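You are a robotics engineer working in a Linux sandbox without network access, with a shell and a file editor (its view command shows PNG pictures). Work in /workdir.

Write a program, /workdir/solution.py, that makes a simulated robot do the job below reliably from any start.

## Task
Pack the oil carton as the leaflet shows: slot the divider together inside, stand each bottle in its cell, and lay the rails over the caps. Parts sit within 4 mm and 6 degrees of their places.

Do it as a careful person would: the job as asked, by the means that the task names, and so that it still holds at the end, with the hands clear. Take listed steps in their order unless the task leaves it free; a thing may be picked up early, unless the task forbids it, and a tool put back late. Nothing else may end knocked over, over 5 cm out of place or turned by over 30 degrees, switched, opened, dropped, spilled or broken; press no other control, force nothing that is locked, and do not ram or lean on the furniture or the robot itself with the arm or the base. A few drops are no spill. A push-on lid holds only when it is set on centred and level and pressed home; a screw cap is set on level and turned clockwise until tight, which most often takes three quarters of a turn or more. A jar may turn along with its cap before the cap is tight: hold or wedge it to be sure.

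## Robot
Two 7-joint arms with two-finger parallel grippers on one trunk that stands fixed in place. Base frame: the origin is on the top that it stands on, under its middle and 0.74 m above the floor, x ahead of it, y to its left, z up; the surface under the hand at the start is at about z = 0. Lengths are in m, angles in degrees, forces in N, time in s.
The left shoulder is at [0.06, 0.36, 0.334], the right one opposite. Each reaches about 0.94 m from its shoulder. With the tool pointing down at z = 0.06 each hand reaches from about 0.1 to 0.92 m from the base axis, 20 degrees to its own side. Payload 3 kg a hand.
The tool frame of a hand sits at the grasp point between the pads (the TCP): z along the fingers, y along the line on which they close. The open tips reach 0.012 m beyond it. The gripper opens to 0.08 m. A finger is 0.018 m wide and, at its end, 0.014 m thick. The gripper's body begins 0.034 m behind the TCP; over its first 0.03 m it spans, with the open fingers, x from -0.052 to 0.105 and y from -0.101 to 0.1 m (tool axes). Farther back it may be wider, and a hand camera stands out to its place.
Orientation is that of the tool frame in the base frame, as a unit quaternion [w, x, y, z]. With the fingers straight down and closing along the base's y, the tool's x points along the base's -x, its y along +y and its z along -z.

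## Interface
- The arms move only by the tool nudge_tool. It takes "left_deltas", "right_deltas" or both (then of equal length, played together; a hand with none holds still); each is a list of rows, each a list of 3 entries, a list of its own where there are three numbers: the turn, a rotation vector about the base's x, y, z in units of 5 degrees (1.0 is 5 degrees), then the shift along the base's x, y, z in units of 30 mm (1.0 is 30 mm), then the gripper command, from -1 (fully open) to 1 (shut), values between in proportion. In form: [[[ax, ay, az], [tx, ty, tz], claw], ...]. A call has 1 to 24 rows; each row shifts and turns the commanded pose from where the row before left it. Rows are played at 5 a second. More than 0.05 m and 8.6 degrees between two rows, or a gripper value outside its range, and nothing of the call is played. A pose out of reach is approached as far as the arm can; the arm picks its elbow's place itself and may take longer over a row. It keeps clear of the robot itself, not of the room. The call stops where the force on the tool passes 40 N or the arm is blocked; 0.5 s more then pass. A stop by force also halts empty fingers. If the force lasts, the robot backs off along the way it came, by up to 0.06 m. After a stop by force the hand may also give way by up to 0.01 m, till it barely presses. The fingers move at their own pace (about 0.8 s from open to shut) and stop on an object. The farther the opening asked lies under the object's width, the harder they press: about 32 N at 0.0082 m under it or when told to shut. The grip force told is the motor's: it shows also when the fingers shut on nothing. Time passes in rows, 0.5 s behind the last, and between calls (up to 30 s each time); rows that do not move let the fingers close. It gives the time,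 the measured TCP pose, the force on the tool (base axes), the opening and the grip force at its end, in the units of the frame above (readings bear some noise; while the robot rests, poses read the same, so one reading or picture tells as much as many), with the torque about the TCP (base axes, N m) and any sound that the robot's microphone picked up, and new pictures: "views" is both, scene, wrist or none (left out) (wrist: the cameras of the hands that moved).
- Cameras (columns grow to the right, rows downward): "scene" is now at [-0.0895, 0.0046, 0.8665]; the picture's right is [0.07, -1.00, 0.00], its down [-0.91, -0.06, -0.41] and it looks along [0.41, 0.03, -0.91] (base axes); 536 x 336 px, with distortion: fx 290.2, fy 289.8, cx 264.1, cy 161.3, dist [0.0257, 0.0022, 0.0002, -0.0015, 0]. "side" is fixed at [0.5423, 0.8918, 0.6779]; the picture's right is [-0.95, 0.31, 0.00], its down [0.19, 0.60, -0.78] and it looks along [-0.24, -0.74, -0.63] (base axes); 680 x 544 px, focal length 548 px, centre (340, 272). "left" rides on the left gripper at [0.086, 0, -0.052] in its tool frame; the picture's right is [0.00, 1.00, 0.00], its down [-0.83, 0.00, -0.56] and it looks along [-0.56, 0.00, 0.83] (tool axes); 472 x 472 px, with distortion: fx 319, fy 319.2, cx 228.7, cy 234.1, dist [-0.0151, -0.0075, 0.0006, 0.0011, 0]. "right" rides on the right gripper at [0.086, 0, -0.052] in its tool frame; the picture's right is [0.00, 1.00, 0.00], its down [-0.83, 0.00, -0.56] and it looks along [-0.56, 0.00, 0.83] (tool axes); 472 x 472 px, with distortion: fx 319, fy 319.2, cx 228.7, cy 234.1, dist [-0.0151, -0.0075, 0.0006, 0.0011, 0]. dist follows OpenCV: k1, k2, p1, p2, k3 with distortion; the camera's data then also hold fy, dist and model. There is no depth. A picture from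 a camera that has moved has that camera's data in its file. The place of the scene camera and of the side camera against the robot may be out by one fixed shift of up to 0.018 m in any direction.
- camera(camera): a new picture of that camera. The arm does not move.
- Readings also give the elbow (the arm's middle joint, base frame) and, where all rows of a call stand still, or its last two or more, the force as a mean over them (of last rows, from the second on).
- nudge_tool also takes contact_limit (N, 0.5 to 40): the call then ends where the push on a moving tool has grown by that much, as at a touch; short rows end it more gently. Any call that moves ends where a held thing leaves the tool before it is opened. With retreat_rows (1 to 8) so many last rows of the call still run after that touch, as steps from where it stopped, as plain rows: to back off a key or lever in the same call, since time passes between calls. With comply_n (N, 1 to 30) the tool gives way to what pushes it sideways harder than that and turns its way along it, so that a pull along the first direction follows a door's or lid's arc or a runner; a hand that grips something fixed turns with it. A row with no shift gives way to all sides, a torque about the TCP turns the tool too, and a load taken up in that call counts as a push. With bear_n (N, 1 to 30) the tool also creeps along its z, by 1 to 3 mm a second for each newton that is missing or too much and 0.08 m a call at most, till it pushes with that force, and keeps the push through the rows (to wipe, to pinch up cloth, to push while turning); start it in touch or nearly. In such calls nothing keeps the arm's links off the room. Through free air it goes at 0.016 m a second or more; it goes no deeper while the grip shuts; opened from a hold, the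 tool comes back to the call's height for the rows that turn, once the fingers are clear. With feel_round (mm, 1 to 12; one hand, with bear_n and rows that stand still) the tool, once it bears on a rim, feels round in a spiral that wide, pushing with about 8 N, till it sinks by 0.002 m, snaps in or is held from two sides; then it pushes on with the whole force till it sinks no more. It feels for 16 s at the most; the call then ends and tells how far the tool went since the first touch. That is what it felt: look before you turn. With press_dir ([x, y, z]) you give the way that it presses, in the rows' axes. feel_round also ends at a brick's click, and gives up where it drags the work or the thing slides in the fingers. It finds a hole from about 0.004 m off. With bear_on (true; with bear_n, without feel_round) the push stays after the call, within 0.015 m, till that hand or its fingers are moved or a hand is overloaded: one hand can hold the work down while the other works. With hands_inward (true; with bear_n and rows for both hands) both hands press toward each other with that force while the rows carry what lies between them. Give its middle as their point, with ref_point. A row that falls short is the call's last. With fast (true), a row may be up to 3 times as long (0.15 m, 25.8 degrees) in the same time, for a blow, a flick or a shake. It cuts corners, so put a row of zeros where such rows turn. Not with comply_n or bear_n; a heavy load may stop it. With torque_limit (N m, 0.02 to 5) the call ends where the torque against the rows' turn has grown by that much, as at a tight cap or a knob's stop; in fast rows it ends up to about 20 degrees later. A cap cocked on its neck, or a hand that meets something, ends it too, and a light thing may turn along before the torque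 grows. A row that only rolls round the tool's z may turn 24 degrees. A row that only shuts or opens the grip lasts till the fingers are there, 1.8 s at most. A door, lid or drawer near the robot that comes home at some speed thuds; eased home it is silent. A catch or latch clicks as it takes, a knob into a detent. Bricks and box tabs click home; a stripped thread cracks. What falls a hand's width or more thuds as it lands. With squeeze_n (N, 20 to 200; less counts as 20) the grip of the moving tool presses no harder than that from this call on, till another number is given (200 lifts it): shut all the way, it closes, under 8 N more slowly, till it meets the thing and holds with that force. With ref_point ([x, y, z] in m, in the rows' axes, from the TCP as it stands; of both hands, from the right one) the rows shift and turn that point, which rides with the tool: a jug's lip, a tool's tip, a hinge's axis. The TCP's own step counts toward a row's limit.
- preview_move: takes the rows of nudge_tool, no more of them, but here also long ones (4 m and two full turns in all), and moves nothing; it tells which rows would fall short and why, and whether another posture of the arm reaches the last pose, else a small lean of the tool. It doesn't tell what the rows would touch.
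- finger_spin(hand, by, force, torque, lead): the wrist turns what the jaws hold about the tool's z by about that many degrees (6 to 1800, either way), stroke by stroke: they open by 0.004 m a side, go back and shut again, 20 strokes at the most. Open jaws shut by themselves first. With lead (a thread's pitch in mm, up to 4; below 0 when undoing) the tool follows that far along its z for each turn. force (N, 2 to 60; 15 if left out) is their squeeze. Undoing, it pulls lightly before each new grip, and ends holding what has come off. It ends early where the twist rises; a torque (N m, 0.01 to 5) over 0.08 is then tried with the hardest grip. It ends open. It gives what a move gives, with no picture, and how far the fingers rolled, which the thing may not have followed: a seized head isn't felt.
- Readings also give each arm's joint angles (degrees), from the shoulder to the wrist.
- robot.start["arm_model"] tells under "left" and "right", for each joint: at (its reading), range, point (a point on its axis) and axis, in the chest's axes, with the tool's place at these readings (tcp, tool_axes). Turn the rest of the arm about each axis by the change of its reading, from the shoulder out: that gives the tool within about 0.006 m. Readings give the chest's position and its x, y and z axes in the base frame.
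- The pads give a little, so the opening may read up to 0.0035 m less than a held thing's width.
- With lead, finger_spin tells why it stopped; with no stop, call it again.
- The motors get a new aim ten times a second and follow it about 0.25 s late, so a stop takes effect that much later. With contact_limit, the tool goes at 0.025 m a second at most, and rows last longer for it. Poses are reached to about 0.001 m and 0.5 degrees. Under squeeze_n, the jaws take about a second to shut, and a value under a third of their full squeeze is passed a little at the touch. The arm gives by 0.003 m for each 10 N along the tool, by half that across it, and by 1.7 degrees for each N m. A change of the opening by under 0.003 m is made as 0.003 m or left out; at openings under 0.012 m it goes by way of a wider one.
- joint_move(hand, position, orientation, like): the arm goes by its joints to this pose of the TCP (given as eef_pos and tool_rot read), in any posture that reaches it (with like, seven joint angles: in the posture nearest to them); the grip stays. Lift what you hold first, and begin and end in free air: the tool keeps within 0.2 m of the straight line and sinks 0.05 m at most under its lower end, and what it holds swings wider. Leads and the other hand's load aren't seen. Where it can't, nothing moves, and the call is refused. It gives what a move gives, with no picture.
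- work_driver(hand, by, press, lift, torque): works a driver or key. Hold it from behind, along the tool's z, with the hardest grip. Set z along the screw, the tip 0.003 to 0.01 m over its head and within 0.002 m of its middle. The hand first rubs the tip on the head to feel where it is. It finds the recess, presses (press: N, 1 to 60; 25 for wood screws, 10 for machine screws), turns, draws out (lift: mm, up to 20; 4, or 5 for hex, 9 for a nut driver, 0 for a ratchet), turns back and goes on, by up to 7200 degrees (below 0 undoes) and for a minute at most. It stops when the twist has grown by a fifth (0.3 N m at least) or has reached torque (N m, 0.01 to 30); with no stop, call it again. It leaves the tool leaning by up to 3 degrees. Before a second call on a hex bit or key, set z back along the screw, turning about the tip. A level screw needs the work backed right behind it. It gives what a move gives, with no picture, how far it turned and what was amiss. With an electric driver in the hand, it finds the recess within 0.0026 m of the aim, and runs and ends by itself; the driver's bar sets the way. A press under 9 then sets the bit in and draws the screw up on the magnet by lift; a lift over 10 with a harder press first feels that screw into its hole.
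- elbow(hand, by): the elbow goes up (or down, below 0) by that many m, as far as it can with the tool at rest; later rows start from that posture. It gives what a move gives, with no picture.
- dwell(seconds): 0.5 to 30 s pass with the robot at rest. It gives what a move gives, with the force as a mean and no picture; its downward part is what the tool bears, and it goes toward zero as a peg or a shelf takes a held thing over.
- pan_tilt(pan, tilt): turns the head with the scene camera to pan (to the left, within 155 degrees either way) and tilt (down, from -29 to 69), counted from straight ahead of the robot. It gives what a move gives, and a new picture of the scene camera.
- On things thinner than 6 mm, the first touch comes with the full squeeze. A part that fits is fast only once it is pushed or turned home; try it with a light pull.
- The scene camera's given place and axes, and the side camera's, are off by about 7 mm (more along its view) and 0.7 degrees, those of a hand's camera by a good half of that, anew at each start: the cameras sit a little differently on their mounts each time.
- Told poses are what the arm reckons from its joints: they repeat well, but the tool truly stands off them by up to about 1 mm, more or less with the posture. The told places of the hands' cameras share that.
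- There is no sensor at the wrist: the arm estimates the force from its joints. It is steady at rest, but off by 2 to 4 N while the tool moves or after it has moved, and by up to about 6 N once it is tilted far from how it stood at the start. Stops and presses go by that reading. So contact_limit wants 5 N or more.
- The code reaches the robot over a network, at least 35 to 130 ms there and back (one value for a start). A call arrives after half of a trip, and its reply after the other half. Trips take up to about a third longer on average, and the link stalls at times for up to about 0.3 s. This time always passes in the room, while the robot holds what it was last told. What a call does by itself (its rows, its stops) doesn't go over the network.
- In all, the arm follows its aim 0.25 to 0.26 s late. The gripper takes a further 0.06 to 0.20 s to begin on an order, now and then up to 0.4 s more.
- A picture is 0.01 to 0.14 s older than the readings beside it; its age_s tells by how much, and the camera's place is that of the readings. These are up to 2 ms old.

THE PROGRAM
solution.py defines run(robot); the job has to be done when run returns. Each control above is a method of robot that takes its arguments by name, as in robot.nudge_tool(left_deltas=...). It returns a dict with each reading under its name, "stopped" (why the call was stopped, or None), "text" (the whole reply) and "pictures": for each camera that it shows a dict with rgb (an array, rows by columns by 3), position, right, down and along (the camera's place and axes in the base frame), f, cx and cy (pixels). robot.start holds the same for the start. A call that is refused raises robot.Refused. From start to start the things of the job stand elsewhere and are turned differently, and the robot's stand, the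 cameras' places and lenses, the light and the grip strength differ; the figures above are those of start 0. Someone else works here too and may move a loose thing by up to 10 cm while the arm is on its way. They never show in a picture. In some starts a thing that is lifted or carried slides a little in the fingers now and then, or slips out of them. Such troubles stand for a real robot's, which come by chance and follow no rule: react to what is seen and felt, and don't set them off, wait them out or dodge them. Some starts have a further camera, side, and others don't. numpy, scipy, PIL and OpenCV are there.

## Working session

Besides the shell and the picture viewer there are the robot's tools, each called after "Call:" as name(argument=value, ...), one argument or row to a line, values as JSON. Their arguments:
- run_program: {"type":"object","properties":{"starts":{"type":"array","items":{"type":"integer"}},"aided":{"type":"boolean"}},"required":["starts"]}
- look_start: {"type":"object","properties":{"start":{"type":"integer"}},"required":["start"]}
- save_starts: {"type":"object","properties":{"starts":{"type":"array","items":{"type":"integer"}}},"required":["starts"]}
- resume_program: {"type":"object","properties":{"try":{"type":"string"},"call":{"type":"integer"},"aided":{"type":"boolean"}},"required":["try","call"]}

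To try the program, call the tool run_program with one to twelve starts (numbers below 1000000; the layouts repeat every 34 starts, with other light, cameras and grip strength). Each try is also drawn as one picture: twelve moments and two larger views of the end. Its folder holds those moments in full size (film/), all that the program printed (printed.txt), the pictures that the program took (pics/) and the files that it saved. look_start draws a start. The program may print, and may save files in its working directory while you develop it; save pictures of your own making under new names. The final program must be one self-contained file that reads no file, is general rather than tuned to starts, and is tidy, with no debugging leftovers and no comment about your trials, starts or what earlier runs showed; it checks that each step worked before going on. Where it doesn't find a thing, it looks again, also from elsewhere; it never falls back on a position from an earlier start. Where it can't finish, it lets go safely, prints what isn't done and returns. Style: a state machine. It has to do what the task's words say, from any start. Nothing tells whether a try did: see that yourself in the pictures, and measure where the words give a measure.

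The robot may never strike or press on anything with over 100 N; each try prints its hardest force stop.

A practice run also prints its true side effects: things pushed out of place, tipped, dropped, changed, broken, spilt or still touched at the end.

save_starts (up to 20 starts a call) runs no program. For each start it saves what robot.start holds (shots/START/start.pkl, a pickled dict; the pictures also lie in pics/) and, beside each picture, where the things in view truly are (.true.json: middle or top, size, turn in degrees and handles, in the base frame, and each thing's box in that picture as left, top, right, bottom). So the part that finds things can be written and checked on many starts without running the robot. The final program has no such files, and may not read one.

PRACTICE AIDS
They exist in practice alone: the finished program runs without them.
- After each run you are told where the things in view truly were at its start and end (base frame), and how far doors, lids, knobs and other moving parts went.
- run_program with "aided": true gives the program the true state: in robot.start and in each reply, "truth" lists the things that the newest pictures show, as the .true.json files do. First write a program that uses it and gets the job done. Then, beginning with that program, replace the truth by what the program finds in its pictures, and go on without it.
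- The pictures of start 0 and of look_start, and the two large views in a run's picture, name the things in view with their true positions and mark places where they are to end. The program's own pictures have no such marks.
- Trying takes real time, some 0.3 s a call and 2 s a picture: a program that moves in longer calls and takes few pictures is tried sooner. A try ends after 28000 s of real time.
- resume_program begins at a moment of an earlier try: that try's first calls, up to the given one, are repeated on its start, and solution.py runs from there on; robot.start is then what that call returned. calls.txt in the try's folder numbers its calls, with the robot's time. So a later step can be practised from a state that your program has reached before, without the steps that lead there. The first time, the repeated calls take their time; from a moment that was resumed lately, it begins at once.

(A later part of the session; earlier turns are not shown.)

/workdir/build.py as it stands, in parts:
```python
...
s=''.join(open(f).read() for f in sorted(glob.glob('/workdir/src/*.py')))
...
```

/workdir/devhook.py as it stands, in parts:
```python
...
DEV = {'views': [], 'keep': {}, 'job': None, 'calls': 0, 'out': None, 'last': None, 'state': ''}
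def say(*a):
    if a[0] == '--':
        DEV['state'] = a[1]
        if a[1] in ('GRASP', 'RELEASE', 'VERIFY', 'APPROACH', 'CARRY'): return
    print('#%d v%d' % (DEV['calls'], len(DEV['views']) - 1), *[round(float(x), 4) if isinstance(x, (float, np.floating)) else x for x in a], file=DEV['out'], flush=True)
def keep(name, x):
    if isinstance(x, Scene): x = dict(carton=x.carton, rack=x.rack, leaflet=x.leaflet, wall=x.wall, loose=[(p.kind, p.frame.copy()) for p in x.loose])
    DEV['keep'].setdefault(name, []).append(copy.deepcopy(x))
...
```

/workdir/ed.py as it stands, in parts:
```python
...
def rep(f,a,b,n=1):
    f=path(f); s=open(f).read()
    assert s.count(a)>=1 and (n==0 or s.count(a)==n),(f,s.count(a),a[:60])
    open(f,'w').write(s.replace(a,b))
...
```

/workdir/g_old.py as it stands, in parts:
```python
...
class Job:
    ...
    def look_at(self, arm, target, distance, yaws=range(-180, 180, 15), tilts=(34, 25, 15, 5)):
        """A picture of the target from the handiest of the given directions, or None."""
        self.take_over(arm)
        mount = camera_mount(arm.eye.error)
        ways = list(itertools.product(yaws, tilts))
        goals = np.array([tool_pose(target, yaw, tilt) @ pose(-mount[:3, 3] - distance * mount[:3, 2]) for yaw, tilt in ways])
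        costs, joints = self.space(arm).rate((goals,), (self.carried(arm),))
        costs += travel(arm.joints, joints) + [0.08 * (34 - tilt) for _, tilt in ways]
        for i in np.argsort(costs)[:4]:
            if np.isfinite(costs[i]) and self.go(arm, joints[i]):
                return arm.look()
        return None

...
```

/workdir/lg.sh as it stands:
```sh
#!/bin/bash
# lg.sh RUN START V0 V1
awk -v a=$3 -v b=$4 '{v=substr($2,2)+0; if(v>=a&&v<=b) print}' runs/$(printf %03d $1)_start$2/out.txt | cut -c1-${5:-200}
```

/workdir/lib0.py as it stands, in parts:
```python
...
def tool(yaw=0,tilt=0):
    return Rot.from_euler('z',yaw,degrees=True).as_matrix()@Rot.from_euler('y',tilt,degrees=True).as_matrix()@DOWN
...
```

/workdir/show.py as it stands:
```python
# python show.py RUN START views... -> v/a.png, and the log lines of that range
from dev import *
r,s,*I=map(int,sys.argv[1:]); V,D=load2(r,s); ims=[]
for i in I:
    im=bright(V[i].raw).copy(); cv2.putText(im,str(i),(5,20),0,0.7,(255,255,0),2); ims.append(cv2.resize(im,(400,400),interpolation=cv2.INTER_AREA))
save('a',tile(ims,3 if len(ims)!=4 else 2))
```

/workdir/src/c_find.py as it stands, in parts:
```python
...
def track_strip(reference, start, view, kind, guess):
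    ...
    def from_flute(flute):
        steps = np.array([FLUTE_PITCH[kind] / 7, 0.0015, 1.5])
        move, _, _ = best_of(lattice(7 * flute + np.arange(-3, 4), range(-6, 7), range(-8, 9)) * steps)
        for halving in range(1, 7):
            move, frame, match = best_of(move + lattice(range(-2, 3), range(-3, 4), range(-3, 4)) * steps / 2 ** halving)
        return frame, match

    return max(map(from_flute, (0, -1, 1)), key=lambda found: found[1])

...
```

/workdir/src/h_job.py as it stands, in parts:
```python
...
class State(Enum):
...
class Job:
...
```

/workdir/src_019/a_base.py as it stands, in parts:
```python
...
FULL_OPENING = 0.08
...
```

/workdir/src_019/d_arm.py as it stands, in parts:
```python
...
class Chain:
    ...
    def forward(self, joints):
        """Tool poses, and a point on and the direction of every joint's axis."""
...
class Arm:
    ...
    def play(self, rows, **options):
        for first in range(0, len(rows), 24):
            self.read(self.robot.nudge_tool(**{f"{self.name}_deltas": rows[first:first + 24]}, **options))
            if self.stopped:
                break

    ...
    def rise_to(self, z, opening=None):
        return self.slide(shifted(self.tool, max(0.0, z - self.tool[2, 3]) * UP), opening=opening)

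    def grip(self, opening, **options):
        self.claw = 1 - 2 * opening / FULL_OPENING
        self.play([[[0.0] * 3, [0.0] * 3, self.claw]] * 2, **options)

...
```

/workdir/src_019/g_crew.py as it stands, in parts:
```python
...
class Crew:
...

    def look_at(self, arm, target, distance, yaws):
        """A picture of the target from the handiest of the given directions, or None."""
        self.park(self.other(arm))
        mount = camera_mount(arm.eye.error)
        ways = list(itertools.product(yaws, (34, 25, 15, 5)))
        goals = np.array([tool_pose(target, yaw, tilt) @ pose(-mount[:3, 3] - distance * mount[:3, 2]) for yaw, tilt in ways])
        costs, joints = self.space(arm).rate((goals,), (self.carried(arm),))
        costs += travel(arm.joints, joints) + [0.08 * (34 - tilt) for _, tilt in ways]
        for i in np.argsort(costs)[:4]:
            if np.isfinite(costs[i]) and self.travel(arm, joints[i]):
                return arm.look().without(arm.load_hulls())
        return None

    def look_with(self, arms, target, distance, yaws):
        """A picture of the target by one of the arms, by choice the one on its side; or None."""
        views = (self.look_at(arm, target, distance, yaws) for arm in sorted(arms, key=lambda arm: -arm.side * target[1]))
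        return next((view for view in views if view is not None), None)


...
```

View /workdir/v/a.png

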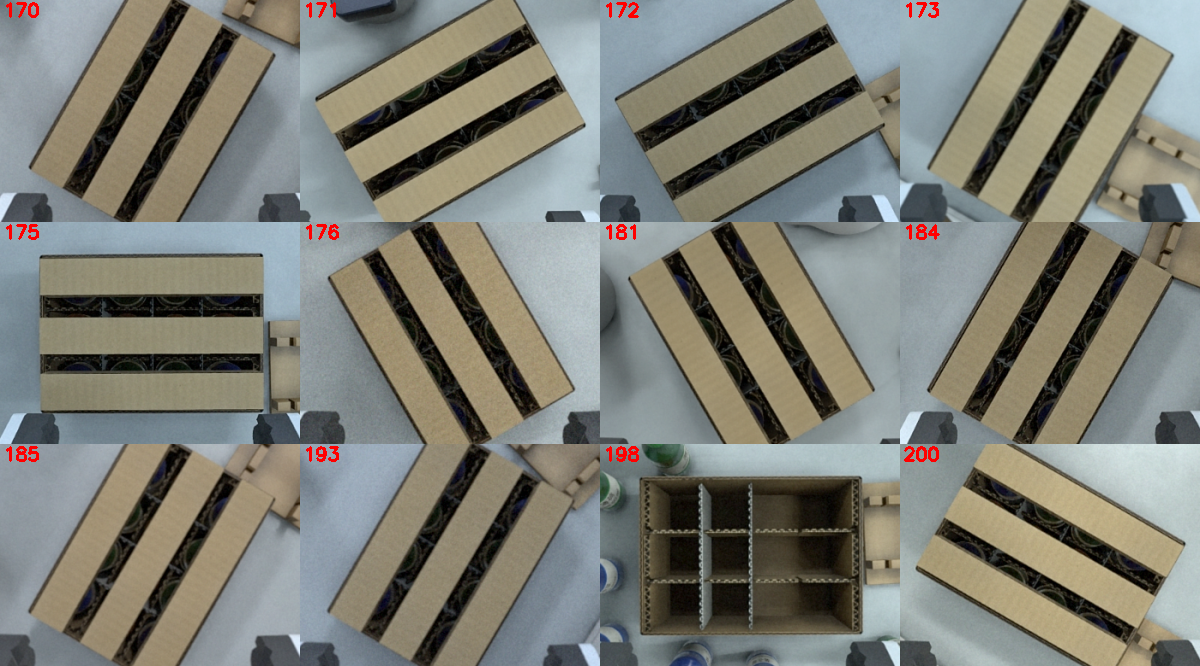

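Call:
run_program(
  starts=[208,211,212,213,214,216,217,220,221,222,223,232],
)

```text
start 208: the program ran to its end; ended at 620 s after 475 calls; force stops 0; side effects: none; picture: runs/020_start208/film.png
truly, at the start (base frame, m): oil carton middle [0.305, 0.015, 0.038], turned -92.0 degrees; short strip middle [0.369, 0.177, 0.039], turned -177.0 degrees; short strip middle [0.368, 0.212, 0.039], turned -177.0 degrees; short strip middle [0.366, 0.247, 0.039], turned -177.0 degrees; long strip middle [0.364, 0.282, 0.039], turned -177.0 degrees; long strip middle [0.363, 0.317, 0.039], turned -177.0 degrees; blue oil bottle middle [0.185, -0.346, 0.048], turned -6.0 degrees; green oil bottle middle [0.176, 0.104, 0.048], turned 80.0 degrees; green oil bottle middle [0.439, -0.11, 0.048], turned -173.0 degrees; blue oil bottle middle [0.406, -0.178, 0.048], turned -22.0 degrees; orange oil bottle middle [0.349, -0.311, 0.048], turned -153.0 degrees; orange oil bottle middle [0.171, -0.193, 0.048], turned -19.0 degrees; orange oil bottle middle [0.086, -0.198, 0.048], turned -57.0 degrees; orange oil bottle middle [0.502, -0.247, 0.048], turned 105.0 degrees; blue oil bottle middle [0.243, -0.245, 0.048], turned -132.0 degrees; green oil bottle middle [0.5, -0.362, 0.048], turned 171.0 degrees
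truly, at the end (base frame, m): oil carton middle [0.303, 0.016, 0.038], turned -91.0 degrees; short strip middle [0.302, -0.032, 0.037], turned 179.0 degrees; short strip middle [0.304, 0.065, 0.037], turned -180.0 degrees; short strip middle [0.303, 0.016, 0.037], turned 179.0 degrees; long strip middle [0.328, 0.016, 0.037], turned 89.0 degrees; long strip middle [0.279, 0.017, 0.037], turned 89.0 degrees; blue oil bottle middle [0.255, 0.09, 0.054], turned -8.0 degrees; green oil bottle middle [0.253, 0.042, 0.054], turned 19.0 degrees; green oil bottle middle [0.35, -0.01, 0.054], turned -145.0 degrees; blue oil bottle middle [0.252, -0.057, 0.054], turned -8.0 degrees; orange oil bottle middle [0.301, -0.009, 0.054], turned -125.0 degrees; orange oil bottle middle [0.304, 0.041, 0.054], turned -35.0 degrees; orange oil bottle middle [0.305, 0.089, 0.054], turned -44.0 degrees; orange oil bottle middle [0.3, -0.058, 0.054], turned 163.0 degrees; blue oil bottle middle [0.354, 0.088, 0.054], turned -58.0 degrees; green oil bottle middle [0.353, 0.039, 0.054], turned -175.0 degrees
The carton is packed.

start 211: the program ran to its end; ended at 607 s after 467 calls; force stops 0; side effects: none; picture: runs/020_start211/film.png
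truly, at the start (base frame, m): oil carton middle [0.341, 0.01, 0.038], turned 2.0 degrees; short strip middle [0.31, 0.182, 0.039], turned 158.0 degrees; short strip middle [0.323, 0.215, 0.039], turned 158.0 degrees; short strip middle [0.336, 0.247, 0.039], turned 158.0 degrees; long strip middle [0.35, 0.279, 0.039], turned 158.0 degrees; long strip middle [0.363, 0.312, 0.039], turned 158.0 degrees; blue oil bottle middle [0.113, -0.122, 0.048], turned -10.0 degrees; green oil bottle middle [0.204, -0.141, 0.048], turned 101.0 degrees; green oil bottle middle [0.364, -0.213, 0.048], turned -136.0 degrees; blue oil bottle middle [0.178, 0.014, 0.048], turned -16.0 degrees; orange oil bottle middle [0.185, -0.264, 0.048], turned -49.0 degrees; orange oil bottle middle [0.291, -0.276, 0.048], turned -109.0 degrees; orange oil bottle middle [0.508, -0.413, 0.048], turned 75.0 degrees; orange oil bottle middle [0.326, -0.124, 0.048], turned 178.0 degrees; blue oil bottle middle [0.391, -0.14, 0.048], turned -146.0 degrees; green oil bottle middle [0.21, -0.342, 0.048], turned 169.0 degrees
truly, at the end (base frame, m): oil carton middle [0.339, 0.011, 0.038], turned 2.0 degrees; short strip middle [0.339, 0.01, 0.037], turned 92.0 degrees; short strip middle [0.291, 0.009, 0.037], turned 92.0 degrees; short strip middle [0.389, 0.013, 0.037], turned 92.0 degrees; long strip middle [0.339, 0.035, 0.037], turned -178.0 degrees; long strip middle [0.341, -0.014, 0.037], turned -178.0 degrees; blue oil bottle middle [0.411, 0.063, 0.054], turned -68.0 degrees; green oil bottle middle [0.365, -0.038, 0.054], turned 103.0 degrees; green oil bottle middle [0.314, 0.06, 0.054], turned 150.0 degrees; blue oil bottle middle [0.415, -0.036, 0.054], turned 45.0 degrees; orange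 oil bottle middle [0.413, 0.013, 0.054], turned -78.0 degrees; orange oil bottle middle [0.363, 0.011, 0.054], turned -137.0 degrees; orange oil bottle middle [0.266, 0.009, 0.054], turned 77.0 degrees; orange oil bottle middle [0.315, 0.01, 0.054], turned -165.0 degrees; blue oil bottle middle [0.265, 0.057, 0.054], turned -144.0 degrees; green oil bottle middle [0.362, 0.061, 0.054], turned -39.0 degrees
The carton is packed.

start 212: the program ran to its end; ended at 570 s after 460 calls; force stops 0; side effects: none; picture: runs/020_start212/film.png
truly, at the start (base frame, m): oil carton middle [0.314, 0.02, 0.038], turned -90.0 degrees; short strip middle [0.297, 0.163, 0.039], turned 180.0 degrees; short strip middle [0.298, 0.198, 0.039], turned 180.0 degrees; short strip middle [0.298, 0.233, 0.039], turned 180.0 degrees; long strip middle [0.298, 0.268, 0.039], turned 180.0 degrees; long strip middle [0.298, 0.303, 0.039], turned 180.0 degrees; blue oil bottle middle [0.44, 0.059, 0.048], turned -42.0 degrees; green oil bottle middle [0.193, 0.002, 0.048], turned 111.0 degrees; green oil bottle middle [0.245, -0.44, 0.048], turned -117.0 degrees; blue oil bottle middle [0.278, -0.229, 0.048], turned 94.0 degrees; orange oil bottle middle [0.15, -0.168, 0.048], turned 169.0 degrees; orange oil bottle middle [0.135, -0.074, 0.048], turned 110.0 degrees; orange oil bottle middle [0.238, -0.15, 0.048], turned -57.0 degrees; orange oil bottle middle [0.556, -0.287, 0.048], turned 49.0 degrees; blue oil bottle middle [0.361, -0.293, 0.048], turned 78.0 degrees; green oil bottle middle [0.34, -0.137, 0.048], turned -157.0 degrees
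truly, at the end (base frame, m): oil carton middle [0.312, 0.02, 0.038], turned -90.0 degrees; short strip middle [0.312, 0.068, 0.037], turned -180.0 degrees; short strip middle [0.312, 0.019, 0.037], turned -180.0 degrees; short strip middle [0.312, -0.029, 0.037], turned -179.0 degrees; long strip middle [0.337, 0.019, 0.037], turned 90.0 degrees; long strip middle [0.288, 0.019, 0.037], turned -90.0 degrees; blue oil bottle middle [0.263, -0.054, 0.054], turned 3.0 degrees; green oil bottle middle [0.362, 0.044, 0.054], turned 96.0 degrees; green oil bottle middle [0.263, 0.042, 0.054], turned -103.0 degrees; blue oil bottle middle [0.36, 0.093, 0.054], turned 19.0 degrees; orange oil bottle middle [0.312, 0.095, 0.054], turned -176.0 degrees; orange oil bottle middle [0.312, 0.043, 0.054], turned 110.0 degrees; orange oil bottle middle [0.312, -0.005, 0.054], turned -12.0 degrees; orange oil bottle middle [0.313, -0.055, 0.054], turned 109.0 degrees; blue oil bottle middle [0.263, 0.094, 0.054], turned 34.0 degrees; green oil bottle middle [0.263, -0.004, 0.054], turned -157.0 degrees
The carton is packed.

start 213: the program ran to its end; ended at 560 s after 456 calls; force stops 0; side effects: none; picture: runs/020_start213/film.png
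truly, at the start (base frame, m): oil carton middle [0.314, 0.02, 0.038], turned -90.0 degrees; short strip middle [0.329, 0.169, 0.039], turned -173.0 degrees; short strip middle [0.325, 0.204, 0.039], turned -173.0 degrees; short strip middle [0.32, 0.239, 0.039], turned -173.0 degrees; long strip middle [0.316, 0.274, 0.039], turned -173.0 degrees; long strip middle [0.312, 0.308, 0.039], turned -173.0 degrees; blue oil bottle middle [0.1, -0.178, 0.048], turned -41.0 degrees; green oil bottle middle [0.101, -0.042, 0.048], turned 74.0 degrees; green oil bottle middle [0.265, -0.168, 0.048], turned -175.0 degrees; blue oil bottle middle [0.432, -0.215, 0.048], turned 1.0 degrees; orange oil bottle middle [0.218, -0.329, 0.048], turned -105.0 degrees; orange oil bottle middle [0.311, -0.458, 0.048], turned -177.0 degrees; orange oil bottle middle [0.484, -0.136, 0.048], turned -98.0 degrees; orange oil bottle middle [0.414, -0.405, 0.048], turned 112.0 degrees; blue oil bottle middle [0.509, -0.21, 0.048], turned 45.0 degrees; green oil bottle middle [0.207, -0.233, 0.048], turned -17.0 degrees
truly, at the end (base frame, m): oil carton middle [0.312, 0.02, 0.038], turned -90.0 degrees; short strip middle [0.311, 0.02, 0.037], turned -179.0 degrees; short strip middle [0.312, -0.029, 0.037], turned -180.0 degrees; short strip middle [0.311, 0.069, 0.037], turned -180.0 degrees; long strip middle [0.336, 0.02, 0.037], turned -90.0 degrees; long strip middle [0.287, 0.02, 0.037], turned -90.0 degrees; blue oil bottle middle [0.264, 0.094, 0.054], turned -116.0 degrees; green oil bottle middle [0.36, 0.044, 0.054], turned 119.0 degrees; green oil bottle middle [0.263, -0.005, 0.054], turned 156.0 degrees; blue oil bottle middle [0.263, -0.053, 0.054], turned 1.0 degrees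; orange oil bottle middle [0.311, 0.095, 0.054], turned -30.0 degrees; orange oil bottle middle [0.312, 0.045, 0.054], turned -161.0 degrees; orange oil bottle middle [0.312, -0.054, 0.054], turned -53.0 degrees; orange oil bottle middle [0.312, -0.004, 0.054], turned 142.0 degrees; blue oil bottle middle [0.36, -0.054, 0.054], turned 60.0 degrees; green oil bottle middle [0.262, 0.045, 0.054], turned -17.0 degrees
The carton is packed.

start 214: the program ran to its end; ended at 353 s after 208 calls; force stops 0; side effects: none; picture: runs/020_start214/film.png
truly, at the start (base frame, m): oil carton middle [0.305, 0.028, 0.038], turned -90.0 degrees; short strip middle [0.38, 0.188, 0.039], turned -174.0 degrees; short strip middle [0.376, 0.223, 0.039], turned -174.0 degrees; short strip middle [0.373, 0.258, 0.039], turned -174.0 degrees; long strip middle [0.37, 0.292, 0.039], turned -174.0 degrees; long strip middle [0.366, 0.327, 0.039], turned -174.0 degrees; blue oil bottle middle [0.171, -0.133, 0.048], turned 15.0 degrees; green oil bottle middle [0.303, -0.144, 0.048], turned -23.0 degrees; green oil bottle middle [0.478, 0.062, 0.048], turned -12.0 degrees; blue oil bottle middle [0.176, -0.052, 0.048], turned -107.0 degrees; orange oil bottle middle [0.282, -0.29, 0.048], turned -72.0 degrees; orange oil bottle middle [0.16, -0.215, 0.048], turned 120.0 degrees; orange oil bottle middle [0.505, -0.239, 0.048], turned -169.0 degrees; orange oil bottle middle [0.388, -0.158, 0.048], turned 59.0 degrees; blue oil bottle middle [0.602, -0.302, 0.048], turned 160.0 degrees; green oil bottle middle [0.441, -0.03, 0.048], turned 177.0 degrees
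truly, at the end (base frame, m): oil carton middle [0.306, 0.028, 0.038], turned -90.0 degrees; short strip middle [0.38, 0.188, 0.039], turned -174.0 degrees; short strip middle [0.376, 0.225, 0.039], turned -174.0 degrees; short strip middle [0.373, 0.259, 0.039], turned -174.0 degrees; long strip middle [0.33, 0.028, 0.037], turned 90.0 degrees; long strip middle [0.397, 0.235, 0.072], turned 139.0 degrees; blue oil bottle middle [0.171, -0.133, 0.048], turned 15.0 degrees; green oil bottle middle [0.303, -0.144, 0.048], turned -23.0 degrees; green oil bottle middle [0.478, 0.062, 0.048], turned -12.0 degrees; blue oil bottle middle [0.176, -0.052, 0.048], turned -107.0 degrees; orange oil bottle middle [0.282, -0.29, 0.048], turned -72.0 degrees; orange oil bottle middle [0.16, -0.215, 0.048], turned 120.0 degrees; orange oil bottle middle [0.505, -0.239, 0.048], turned -169.0 degrees; orange oil bottle middle [0.388, -0.158, 0.048], turned 59.0 degrees; blue oil bottle middle [0.602, -0.302, 0.048], turned 160.0 degrees; green oil bottle middle [0.441, -0.03, 0.048], turned 177.0 degrees
Not packed: long, short, short, short, blue, blue, blue, blue, green, green, green, green, orange, orange, orange, orange, rail, rail, rail

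start 216: the program ran to its end; ended at 766 s after 567 calls; force stops 0; side effects: none; picture: runs/020_start216/film.png
truly, at the start (base frame, m): oil carton middle [0.264, 0.17, 0.038], turned -90.0 degrees; short strip middle [0.318, 0.329, 0.039], turned 161.0 degrees; short strip middle [0.33, 0.362, 0.039], turned 161.0 degrees; short strip middle [0.341, 0.395, 0.039], turned 161.0 degrees; long strip middle [0.352, 0.429, 0.039], turned 161.0 degrees; long strip middle [0.364, 0.462, 0.039], turned 161.0 degrees; blue oil bottle middle [0.285, 0.017, 0.048], turned -145.0 degrees; green oil bottle middle [0.124, 0.133, 0.048], turned -94.0 degrees; green oil bottle middle [0.399, 0.081, 0.048], turned 60.0 degrees; blue oil bottle middle [0.428, 0.23, 0.048], turned -149.0 degrees; orange oil bottle middle [0.074, -0.082, 0.048], turned -110.0 degrees; orange oil bottle middle [0.285, -0.064, 0.048], turned -163.0 degrees; orange oil bottle middle [0.178, -0.031, 0.048], turned 71.0 degrees; orange oil bottle middle [0.529, -0.123, 0.048], turned -31.0 degrees; blue oil bottle middle [0.512, -0.206, 0.048], turned 138.0 degrees; green oil bottle middle [0.243, -0.133, 0.048], turned 112.0 degrees
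truly, at the end (base frame, m): oil carton middle [0.261, 0.17, 0.038], turned -90.0 degrees; short strip middle [0.262, 0.17, 0.037], turned -180.0 degrees; short strip middle [0.261, 0.219, 0.037], turned -180.0 degrees; short strip middle [0.262, 0.121, 0.037], turned -180.0 degrees; long strip middle [0.237, 0.17, 0.037], turned 90.0 degrees; long strip middle [0.286, 0.17, 0.037], turned 90.0 degrees; blue oil bottle middle [0.212, 0.244, 0.054], turned -130.0 degrees; green oil bottle middle [0.212, 0.195, 0.054], turned -50.0 degrees; green oil bottle middle [0.31, 0.145, 0.054], turned 89.0 degrees; blue oil bottle middle [0.311, 0.098, 0.054], turned -89.0 degrees; orange oil bottle middle [0.261, 0.244, 0.054], turned -109.0 degrees; orange oil bottle middle [0.261, 0.095, 0.054], turned -178.0 degrees; orange oil bottle middle [0.261, 0.195, 0.054], turned 26.0 degrees; orange oil bottle middle [0.26, 0.147, 0.054], turned -11.0 degrees; blue oil bottle middle [0.213, 0.097, 0.054], turned 138.0 degrees; green oil bottle middle [0.31, 0.195, 0.054], turned 157.0 degrees
The carton is packed.

start 217: the program ran to its end; ended at 647 s after 491 calls; force stops 0; side effects: none; picture: runs/020_start217/film.png
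truly, at the start (base frame, m): oil carton middle [0.271, 0.173, 0.038], turned -93.0 degrees; short strip middle [0.263, 0.318, 0.039], turned 178.0 degrees; short strip middle [0.264, 0.353, 0.039], turned 178.0 degrees; short strip middle [0.265, 0.388, 0.039], turned 178.0 degrees; long strip middle [0.266, 0.423, 0.039], turned 178.0 degrees; long strip middle [0.267, 0.458, 0.039], turned 178.0 degrees; blue oil bottle middle [0.307, -0.16, 0.048], turned 120.0 degrees; green oil bottle middle [0.223, 0.013, 0.048], turned 66.0 degrees; green oil bottle middle [0.088, 0.111, 0.048], turned -72.0 degrees; blue oil bottle middle [0.147, 0.236, 0.048], turned -3.0 degrees; orange oil bottle middle [0.399, -0.029, 0.048], turned 16.0 degrees; orange oil bottle middle [0.309, -0.063, 0.048], turned 13.0 degrees; orange oil bottle middle [0.078, -0.084, 0.048], turned -106.0 degrees; orange oil bottle middle [0.496, -0.12, 0.048], turned -107.0 degrees; blue oil bottle middle [0.122, 0.008, 0.048], turned -1.0 degrees; green oil bottle middle [0.322, 0.006, 0.048], turned -144.0 degrees
truly, at the end (base frame, m): oil carton middle [0.268, 0.173, 0.038], turned -93.0 degrees; short strip middle [0.271, 0.222, 0.037], turned 177.0 degrees; short strip middle [0.266, 0.125, 0.037], turned 177.0 degrees; short strip middle [0.269, 0.173, 0.037], turned 177.0 degrees; long strip middle [0.244, 0.175, 0.037], turned 87.0 degrees; long strip middle [0.293, 0.172, 0.037], turned 87.0 degrees; blue oil bottle middle [0.215, 0.102, 0.054], turned 132.0 degrees; green oil bottle middle [0.318, 0.194, 0.054], turned 63.0 degrees; green oil bottle middle [0.221, 0.201, 0.054], turned -75.0 degrees; blue oil bottle middle [0.313, 0.098, 0.054], turned 99.0 degrees; orange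 oil bottle middle [0.268, 0.15, 0.054], turned 13.0 degrees; orange oil bottle middle [0.269, 0.198, 0.054], turned -6.0 degrees; orange oil bottle middle [0.272, 0.246, 0.054], turned -109.0 degrees; orange oil bottle middle [0.264, 0.099, 0.054], turned -95.0 degrees; blue oil bottle middle [0.223, 0.249, 0.054], turned -3.0 degrees; green oil bottle middle [0.316, 0.147, 0.054], turned -102.0 degrees
The carton is packed.

start 220: the program ran to its end; ended at 630 s after 494 calls; force stops 0; side effects: none; picture: runs/020_start220/film.png
truly, at the start (base frame, m): oil carton middle [0.296, 0.044, 0.038], turned -87.0 degrees; short strip middle [0.349, 0.225, 0.039], turned -176.0 degrees; short strip middle [0.347, 0.26, 0.039], turned -176.0 degrees; short strip middle [0.344, 0.295, 0.039], turned -176.0 degrees; long strip middle [0.342, 0.33, 0.039], turned -176.0 degrees; long strip middle [0.34, 0.364, 0.039], turned -176.0 degrees; blue oil bottle middle [0.444, -0.054, 0.048], turned -76.0 degrees; green oil bottle middle [0.338, -0.114, 0.048], turned 129.0 degrees; green oil bottle middle [0.192, -0.158, 0.048], turned 44.0 degrees; blue oil bottle middle [0.528, -0.216, 0.048], turned -101.0 degrees; orange oil bottle middle [0.124, -0.038, 0.048], turned 26.0 degrees; orange oil bottle middle [0.377, -0.225, 0.048], turned -10.0 degrees; orange oil bottle middle [0.608, -0.266, 0.048], turned 41.0 degrees; orange oil bottle middle [0.534, -0.12, 0.048], turned -173.0 degrees; blue oil bottle middle [0.126, -0.252, 0.048], turned -107.0 degrees; green oil bottle middle [0.457, -0.162, 0.048], turned 24.0 degrees
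truly, at the end (base frame, m): oil carton middle [0.294, 0.046, 0.038], turned -86.0 degrees; short strip middle [0.293, 0.045, 0.037], turned -176.0 degrees; short strip middle [0.297, -0.003, 0.037], turned 3.0 degrees; short strip middle [0.291, 0.095, 0.037], turned -177.0 degrees; long strip middle [0.318, 0.047, 0.037], turned 94.0 degrees; long strip middle [0.269, 0.044, 0.037], turned 94.0 degrees; blue oil bottle middle [0.339, 0.122, 0.054], turned 93.0 degrees; green oil bottle middle [0.246, 0.017, 0.054], turned 132.0 degrees; green oil bottle middle [0.243, 0.067, 0.054], turned 107.0 degrees; blue oil bottle middle [0.25, -0.031, 0.054], turned -98.0 degrees; orange oil bottle middle [0.289, 0.119, 0.054], turned 30.0 degrees; orange oil bottle middle [0.295, 0.022, 0.054], turned 8.0 degrees; orange oil bottle middle [0.298, -0.026, 0.054], turned 90.0 degrees; orange oil bottle middle [0.29, 0.071, 0.054], turned -140.0 degrees; blue oil bottle middle [0.24, 0.116, 0.054], turned 78.0 degrees; green oil bottle middle [0.344, 0.024, 0.054], turned 42.0 degrees
The carton is packed.

start 221: the program ran to its end; ended at 588 s after 466 calls; force stops 0; side effects: none; picture: runs/020_start221/film.png
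truly, at the start (base frame, m): oil carton middle [0.29, 0.013, 0.038], turned -84.0 degrees; short strip middle [0.354, 0.183, 0.039], turned 170.0 degrees; short strip middle [0.36, 0.217, 0.039], turned 170.0 degrees; short strip middle [0.365, 0.252, 0.039], turned 170.0 degrees; long strip middle [0.371, 0.286, 0.039], turned 170.0 degrees; long strip middle [0.377, 0.321, 0.039], turned 170.0 degrees; blue oil bottle middle [0.259, -0.16, 0.048], turned 57.0 degrees; green oil bottle middle [0.165, -0.07, 0.048], turned 11.0 degrees; green oil bottle middle [0.489, -0.192, 0.048], turned 120.0 degrees; blue oil bottle middle [0.156, 0.071, 0.048], turned -150.0 degrees; orange oil bottle middle [0.304, -0.238, 0.048], turned -45.0 degrees; orange oil bottle middle [0.376, -0.248, 0.048], turned 55.0 degrees; orange oil bottle middle [0.499, -0.314, 0.048], turned 135.0 degrees; orange oil bottle middle [0.241, -0.427, 0.048], turned 155.0 degrees; blue oil bottle middle [0.449, 0.044, 0.048], turned -88.0 degrees; green oil bottle middle [0.177, -0.193, 0.048], turned -89.0 degrees
truly, at the end (base frame, m): oil carton middle [0.288, 0.013, 0.038], turned -84.0 degrees; short strip middle [0.284, 0.062, 0.037], turned -174.0 degrees; short strip middle [0.288, 0.013, 0.037], turned -174.0 degrees; short strip middle [0.294, -0.036, 0.037], turned -174.0 degrees; long strip middle [0.313, 0.015, 0.037], turned 96.0 degrees; long strip middle [0.264, 0.01, 0.037], turned 96.0 degrees; blue oil bottle middle [0.329, 0.09, 0.054], turned 168.0 degrees; green oil bottle middle [0.334, 0.042, 0.054], turned 32.0 degrees; green oil bottle middle [0.339, -0.007, 0.054], turned 126.0 degrees; blue oil bottle middle [0.231, 0.081, 0.054], turned -130.0 degrees;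 orange oil bottle middle [0.285, 0.037, 0.054], turned -69.0 degrees; orange oil bottle middle [0.291, -0.011, 0.054], turned 76.0 degrees; orange oil bottle middle [0.296, -0.061, 0.054], turned -159.0 degrees; orange oil bottle middle [0.28, 0.086, 0.054], turned 146.0 degrees; blue oil bottle middle [0.345, -0.054, 0.054], turned 98.0 degrees; green oil bottle middle [0.237, 0.032, 0.054], turned -112.0 degrees
The carton is packed.

start 222: the program ran to its end; ended at 661 s after 504 calls; force stops 0; side effects: none; picture: runs/020_start222/film.png
truly, at the start (base frame, m): oil carton middle [0.314, 0.07, 0.038], turned -90.0 degrees; short strip middle [0.337, 0.229, 0.039], turned 167.0 degrees; short strip middle [0.345, 0.263, 0.039], turned 167.0 degrees; short strip middle [0.353, 0.297, 0.039], turned 167.0 degrees; long strip middle [0.361, 0.331, 0.039], turned 167.0 degrees; long strip middle [0.369, 0.366, 0.039], turned 167.0 degrees; blue oil bottle middle [0.085, 0.107, 0.048], turned -93.0 degrees; green oil bottle middle [0.25, -0.225, 0.048], turned -51.0 degrees; green oil bottle middle [0.304, -0.153, 0.048], turned -150.0 degrees; blue oil bottle middle [0.448, -0.022, 0.048], turned -126.0 degrees; orange oil bottle middle [0.456, -0.1, 0.048], turned -106.0 degrees; orange oil bottle middle [0.374, -0.252, 0.048], turned 30.0 degrees; orange oil bottle middle [0.331, -0.08, 0.048], turned -56.0 degrees; orange oil bottle middle [0.562, -0.257, 0.048], turned -114.0 degrees; blue oil bottle middle [0.439, 0.102, 0.048], turned -133.0 degrees; green oil bottle middle [0.481, -0.277, 0.048], turned -135.0 degrees
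truly, at the end (base frame, m): oil carton middle [0.312, 0.071, 0.038], turned -90.0 degrees; short strip middle [0.312, 0.071, 0.037], turned -180.0 degrees; short strip middle [0.312, 0.022, 0.037], turned -180.0 degrees; short strip middle [0.312, 0.119, 0.037], turned -180.0 degrees; long strip middle [0.288, 0.071, 0.037], turned 90.0 degrees; long strip middle [0.337, 0.071, 0.037], turned 90.0 degrees; blue oil bottle middle [0.262, 0.143, 0.054], turned -48.0 degrees; green oil bottle middle [0.263, 0.095, 0.054], turned -66.0 degrees; green oil bottle middle [0.36, 0.096, 0.054], turned -179.0 degrees; blue oil bottle middle [0.36, 0.145, 0.054], turned 54.0 degrees; orange oil bottle middle [0.311, 0.046, 0.054], turned -97.0 degrees; orange oil bottle middle [0.311, 0.095, 0.054], turned 59.0 degrees; orange oil bottle middle [0.311, 0.145, 0.054], turned -176.0 degrees; orange oil bottle middle [0.312, -0.002, 0.054], turned -69.0 degrees; blue oil bottle middle [0.362, -0.003, 0.054], turned -73.0 degrees; green oil bottle middle [0.361, 0.047, 0.054], turned -120.0 degrees
The carton is packed.

start 223: the program ran to its end; ended at 567 s after 453 calls; force stops 0; side effects: none; picture: runs/020_start223/film.png
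truly, at the start (base frame, m): oil carton middle [0.314, 0.02, 0.038], turned -90.0 degrees; short strip middle [0.275, 0.17, 0.039], turned 172.0 degrees; short strip middle [0.28, 0.204, 0.039], turned 172.0 degrees; short strip middle [0.285, 0.239, 0.039], turned 172.0 degrees; long strip middle [0.289, 0.274, 0.039], turned 172.0 degrees; long strip middle [0.294, 0.308, 0.039], turned 172.0 degrees; blue oil bottle middle [0.478, -0.042, 0.048], turned 72.0 degrees; green oil bottle middle [0.433, 0.074, 0.048], turned -83.0 degrees; green oil bottle middle [0.202, -0.037, 0.048], turned -3.0 degrees; blue oil bottle middle [0.256, -0.175, 0.048], turned -140.0 degrees; orange oil bottle middle [0.131, -0.073, 0.048], turned 69.0 degrees; orange oil bottle middle [0.183, -0.243, 0.048], turned 44.0 degrees; orange oil bottle middle [0.297, -0.277, 0.048], turned -6.0 degrees; orange oil bottle middle [0.641, -0.212, 0.048], turned -56.0 degrees; blue oil bottle middle [0.335, -0.127, 0.048], turned -167.0 degrees; green oil bottle middle [0.463, -0.218, 0.048], turned -159.0 degrees
truly, at the end (base frame, m): oil carton middle [0.315, 0.02, 0.038], turned -90.0 degrees; short strip middle [0.315, -0.029, 0.037], turned -180.0 degrees; short strip middle [0.314, 0.02, 0.037], turned -180.0 degrees; short strip middle [0.315, 0.069, 0.037], turned 180.0 degrees; long strip middle [0.339, 0.02, 0.037], turned -90.0 degrees; long strip middle [0.29, 0.02, 0.037], turned -90.0 degrees; blue oil bottle middle [0.365, 0.092, 0.054], turned -123.0 degrees; green oil bottle middle [0.364, -0.004, 0.054], turned -83.0 degrees; green oil bottle middle [0.266, 0.045, 0.054], turned -17.0 degrees; blue oil bottle middle [0.267, 0.093, 0.054], turned -170.0 degrees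; orange oil bottle middle [0.315, -0.054, 0.054], turned 85.0 degrees; orange oil bottle middle [0.316, 0.093, 0.054], turned 88.0 degrees; orange oil bottle middle [0.314, -0.003, 0.054], turned -20.0 degrees; orange oil bottle middle [0.315, 0.044, 0.054], turned 109.0 degrees; blue oil bottle middle [0.265, -0.054, 0.054], turned -167.0 degrees; green oil bottle middle [0.365, 0.045, 0.054], turned -143.0 degrees
The carton is packed.

start 232: the program ran to its end; ended at 750 s after 566 calls; force stops 0; side effects: none; picture: runs/020_start232/film.png
truly, at the start (base frame, m): oil carton middle [0.308, -0.181, 0.038], turned -92.0 degrees; short strip middle [0.287, -0.024, 0.039], turned 180.0 degrees; short strip middle [0.287, 0.011, 0.039], turned 180.0 degrees; short strip middle [0.287, 0.046, 0.039], turned 180.0 degrees; long strip middle [0.287, 0.081, 0.039], turned 180.0 degrees; long strip middle [0.287, 0.116, 0.039], turned 180.0 degrees; blue oil bottle middle [0.443, -0.173, 0.048], turned -174.0 degrees; green oil bottle middle [0.224, -0.35, 0.048], turned 43.0 degrees; green oil bottle middle [0.391, -0.448, 0.048], turned -39.0 degrees; blue oil bottle middle [0.426, -0.253, 0.048], turned 89.0 degrees; orange oil bottle middle [0.156, -0.49, 0.048], turned -135.0 degrees; orange oil bottle middle [0.235, -0.466, 0.048], turned -148.0 degrees; orange oil bottle middle [0.566, -0.423, 0.048], turned 105.0 degrees; orange oil bottle middle [0.543, -0.592, 0.048], turned -142.0 degrees; blue oil bottle middle [0.402, -0.355, 0.048], turned 56.0 degrees; green oil bottle middle [0.432, -0.018, 0.048], turned -158.0 degrees
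truly, at the end (base frame, m): oil carton middle [0.306, -0.181, 0.038], turned -92.0 degrees; short strip middle [0.306, -0.182, 0.037], turned 178.0 degrees; short strip middle [0.305, -0.23, 0.037], turned 178.0 degrees; short strip middle [0.308, -0.133, 0.037], turned 178.0 degrees; long strip middle [0.33, -0.182, 0.037], turned 88.0 degrees; long strip middle [0.282, -0.181, 0.037], turned 88.0 degrees; blue oil bottle middle [0.255, -0.254, 0.054], turned 169.0 degrees; green oil bottle middle [0.258, -0.156, 0.054], turned 11.0 degrees; green oil bottle middle [0.356, -0.159, 0.054], turned -41.0 degrees; blue oil bottle middle [0.354, -0.256, 0.054], turned 117.0 degrees; orange oil bottle middle [0.309, -0.107, 0.054], turned -2.0 degrees; orange oil bottle middle [0.307, -0.156, 0.054], turned -120.0 degrees; orange oil bottle middle [0.304, -0.206, 0.054], turned -137.0 degrees; orange oil bottle middle [0.305, -0.254, 0.054], turned -126.0 degrees; blue oil bottle middle [0.358, -0.109, 0.054], turned -6.0 degrees; green oil bottle middle [0.257, -0.204, 0.054], turned -160.0 degrees
The carton is packed.
```

```bash
cd /workdir && python ev.py 20 | cut -c1-900; ./lg.sh 20 214 15 32 220 | grep -v fallen;  python show.py 20 214 18 19 20 21 22 23
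```

```text
208 v9:survey:bbbbgggglloooorrrsss v37:stop(short touch) v56:aside:blue

211 v9:survey:bbbbgggglloooorrrsss v73:stop(green touch) v74:aside:green

212 v9:survey:bbbbgggglloooorrrsss v83:held:orange[0.55, 0.0, 0.0, 0.0] v116:sight:rail[-3.0, 0.0, 0.0] v116:SURVEY

213 v9:survey:bbbbgggglloooorrrsss v25:stop(short touch) v60:held:blue[0.91, -1.65, -0.71, 1.21] v103:sight:blue[0.58, 0.56, -1.0]

214 v9:survey:bbbbgggglloooorrrsss v18:stop(long joint_move {'stopped': 'stopped (left hand): the held thing left the tool; the commanded pose is now the ) v18:LOST long [367.9 195.8 172.4] 0.0 v20:SURVEY

216 v9:survey:bbbbgggglloooorrrsss v71:stop(green nudge_tool {'stopped': 'stopped in row 4 (right hand): the held thing left the tool; the commanded pose i) v71:LOST green [ 418.6 -107.7 156.9] 0.0 v73:SURVEY v92:stop(green nudge_tool {'stopped': 'stopped in row 4 (right hand): the held thing left the tool; the commanded pose i) v92:LOST green [123.7 132.5 160.6] 0.0 v94:SURVEY v113:stop(orange nudge_tool {'stopped': 'stopped in row 4 (right hand): the held thing left the tool; the commanded pose i) v113:LOST orange [ 528.2 -123.3 160.5] 0.0 v115:SURVEY v151:aside:rail v155:held:rail[1.0, -13.95, -31.21, 24.22] v156:held:rail[0.91, -13.98, -31.11, 24.29]

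217 v9:survey:bbbbgggglloooorrrsss v87:held:orange[0.89, -0.33, 1.27, -0.69] v120:aside:rail v130:held:rail[0.82, -0.35, -1.7, 0.88]

220 v9:survey:bbbbgggglloooorrrsss v38:held:short[0.93, 7.61, 0.03, 0.12] v55:aside:blue v58:stop(blue nudge_tool {'stopped': 'stopped in row 6 (right hand): the held thing left the tool; the commanded pose i) v58:LOST blue [ 125.4 -252.1 192.2] 0.0 v60:SURVEY v66:aside:blue v99:held:orange[0.62, 0.0, 0.0, 0.0] v130:held:rail[0.93, -0.99, -2.27, 1.84] v131:held:rail[0.96, -1.15, -2.11, 1.96]

221 v9:survey:bbbbgggglloooorrrsss v13:held:long[0.98, 1.06, -6.0, -1.57] v14:held:long[0.98, 1.08, -5.98, -1.59] v25:stop(short touch) v85:held:orange[0.48, 0.0, 0.0, 0.0] v96:aside:orange

222 v9:survey:bbbbgggglloooorrrsss v25:held:short[0.98, -0.01, -1.29, -0.16] v85:held:orange[0.64, 0.0, 0.0, 0.0] v89:stop(orange nudge_tool {'stopped': 'stopped in row 6 (right hand): the held thing left the tool; the commanded pose i) v89:LOST orange [ 455.8 -100.5 205.3] 0.0 v91:SURVEY v118:stop(rail touch) v119:held:rail[1.0, -0.9, -2.42, -0.34] v127:aside:rail v131:held:rail[1.0, 8.76, -28.89, -29.2] v131:PUT_BACK v132:held:rail[1.0, 9.75, -27.58, -28.83] v137:stop(rail touch)

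223 v9:survey:bbbbgggglloooorrrsss v31:stop(short touch)

232 v10:survey:bbbbgggglloooorrrsss v40:aside:green v87:held:green[0.94, -2.6, -1.32, 2.05] v89:BADLY SEATED green v99:stop(orange nudge_tool {'stopped': 'stopped in row 4 (right hand): the held thing left the tool; the commanded pose i) v99:LOST orange [ 542.3 -592.1 160.8] 0.0 v101:SURVEY v142:aside:rail v146:held:rail[0.98, 4.69, -20.17, -8.56] v146:REFUSED joint_move it found no way there; nothing moved v146:PUT_BACK v147:held:rail[1.0, 4.49, -20.79, -7.94]

#48 v15 carton True [0.23 0.8  0.12] 0.85 0.72 [0.24 0.82 0.13] 0.85
#48 v15 sight long 0.91 [ 1.01 -0.13  0.06] [-0.   -0.15 -0.  ]
#48 v15 -- CHOOSE
#48 v15 plan long left 2.8 hold 0 [366.35 326.61] [  4. -17.   1. 162.   4.  50.   8.] slot
#51 v16 sight long 0.88 [0.38 0.35 0.  ] [0.   0.   0.31]
#53 v17 sight long 0.77 [-0.25  0.22  0.  ] [0. 0. 0.]
#56 v17 grip [ 0.03 -0.47  0.53] 0.0028
#59 v18 NOTE joint_move {'stopped': 'stopped (left hand): the held thing left the tool; the commanded pose is now the measured one', 'stopped (left hand)': 'the held thing left the tool; the commanded pose is now the mea
#59 v18 -- LOST
#59 v18 LOST long [367.9 195.8 172.4] 0.0
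#63 v20 -- SURVEY
#77 v26 find_carton [ 0.31  0.03 90.46] 0.92
#77 v26 -- LOCATE
#79 v27 rack [373.68 258.39   5.3 ] 0.0198
#81 v28 rack [334.41 183.75   5.3 ] 0.1077
#81 v28 -- SURVEY
```

View /workdir/v/a.png

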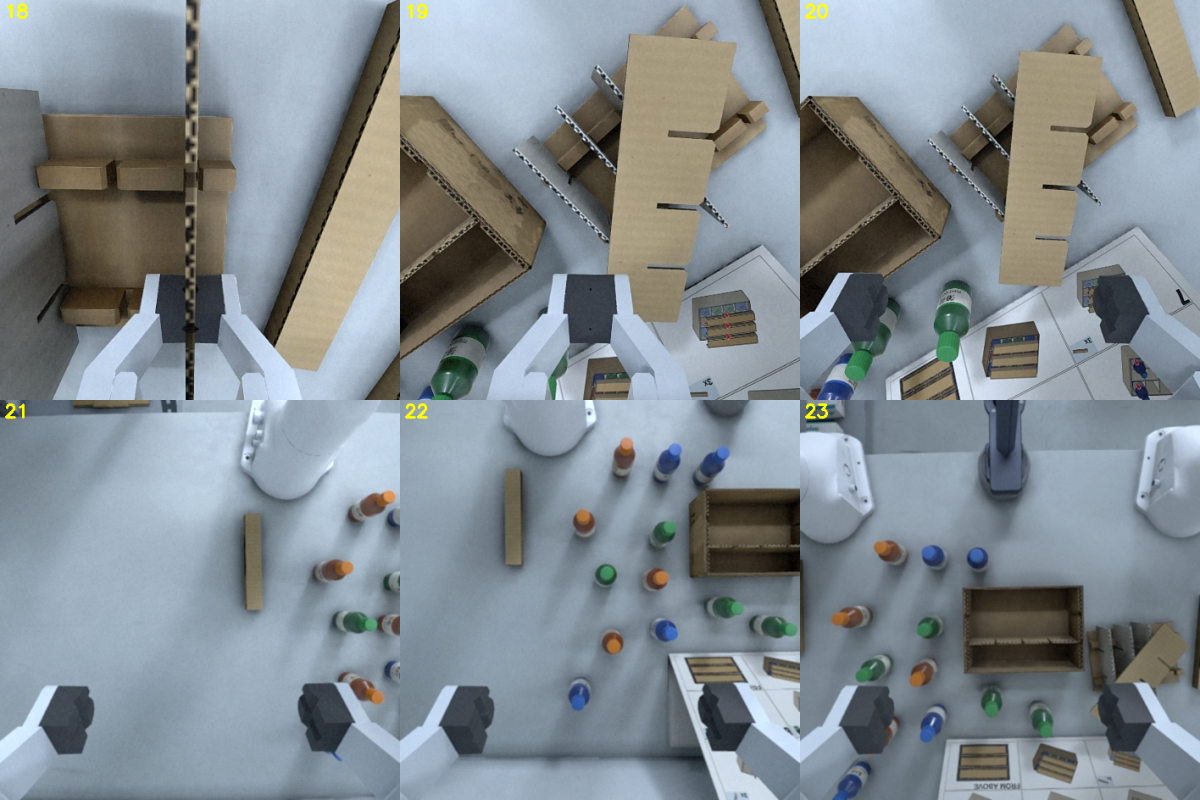

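```bash
cd /workdir && cat > p.py <<'E'
from ed import *
rep('c_find.py','''        return frame, match

    return max(map(from_flute, (0, -1, 1)), key=lambda found: found[1])''','''        return frame, match - 0.05 * abs(flute)

    return max(map(from_flute, (0, -1, 1)), key=lambda found: found[1])''')
rep('g_crew.py','''    def look_at(self, arm, target, distance, yaws):''','''    def look_at(self, arm, target, distance, yaws, tilts=(34, 25, 15, 5)):''')
rep('g_crew.py','''itertools.product(yaws, (34, 25, 15, 5)))''','''itertools.product(yaws, tilts))''')
rep('g_crew.py','''[0.08 * (34 - tilt) for _, tilt in ways]''','''[0.08 * abs(tilts[0] - tilt) for _, tilt in ways]''')
rep('g_crew.py','''    def look_with(self, arms, target, distance, yaws):
        """A picture of the target by one of the arms, by choice the one on its side; or None."""
        views = (self.look_at(arm, target, distance, yaws) for arm in sorted(arms, key=lambda arm: -arm.side * target[1]))
''','''    def look_with(self, arms, target, *way):
        """A picture of the target by one of the arms, by choice the one on its side; or None."""
        views = (self.look_at(arm, target, *way) for arm in sorted(arms, key=lambda arm: -arm.side * target[1]))
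''')
E
python p.py; cat > drop1.py <<'E'
def preset(job):
    rng = np.random.default_rng(int(job.arms[0].tool[0, 3] * 1e5))
    which, frac = rng.integers(0, 5), rng.uniform(0.05, 1.15)
    travel0 = job.crew.travel
    class Done(Exception): pass
    def carry():
        if sum(s.filled for s in job.scene.slots) != which: return Job.carry(job)
        arm = job.move.arm
        def fake(a, joints):
            if a is not arm: return travel0(a, joints)
            goal = arm.chain.forward(joints)[0][0]
            rows = arm.rows((goal,), 0.04)
            k = min(int(frac * len(rows)), len(rows))
            rows = rows[:k + 3] + [[[0.0] * 3, [0.0] * 3, 1.0]] * 2
            arm.play([[r[0], r[1], 1.0 if i < k else 0.7] for i, r in enumerate(rows)])
            raise Done
        job.crew.travel = fake
        try: Job.carry(job)
        except Done: pass
        job.crew.travel = travel0
        say('DROPPED', which, round(frac, 2), arm.tool[:3, 3] * 1000)
        target = (*arm.tool[:2, 3], 0.05); keep('target', target); keep('scene', job.scene)
        arm.load = None; arm.rise_to(0.25); arm.grip(FULL_OPENING); DEV['state'] = 'RUMMAGE'
        job.crew.look_with(job.arms, target, 0.4, range(0, 360, 30))
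        for yaw in (0, 90, 180, 270):
            job.crew.look_with(job.arms, target, 0.36, yaw + np.array((0, -20, 20, -35, 35)), (5, 15))
        return State.STOP
    job.carry = carry
E
cat build.py; python build.py dev "$(cat drop1.py)"
```

```text
import glob,sys,re
s=''.join(open(f).read() for f in sorted(glob.glob('/workdir/src/*.py')))
if sys.argv[1]=='final':
    s=''.join(l for l in s.splitlines(True) if not l.rstrip().endswith('#D'))
    s=re.sub(r'\n{4,}','\n\n\n',s)
else:
    s+=open('/workdir/devhook.py').read()+''.join('\n'+a+'\n' for a in sys.argv[2:])
compile(s,'solution.py','exec'); open('/workdir/solution.py','w').write(s)
```

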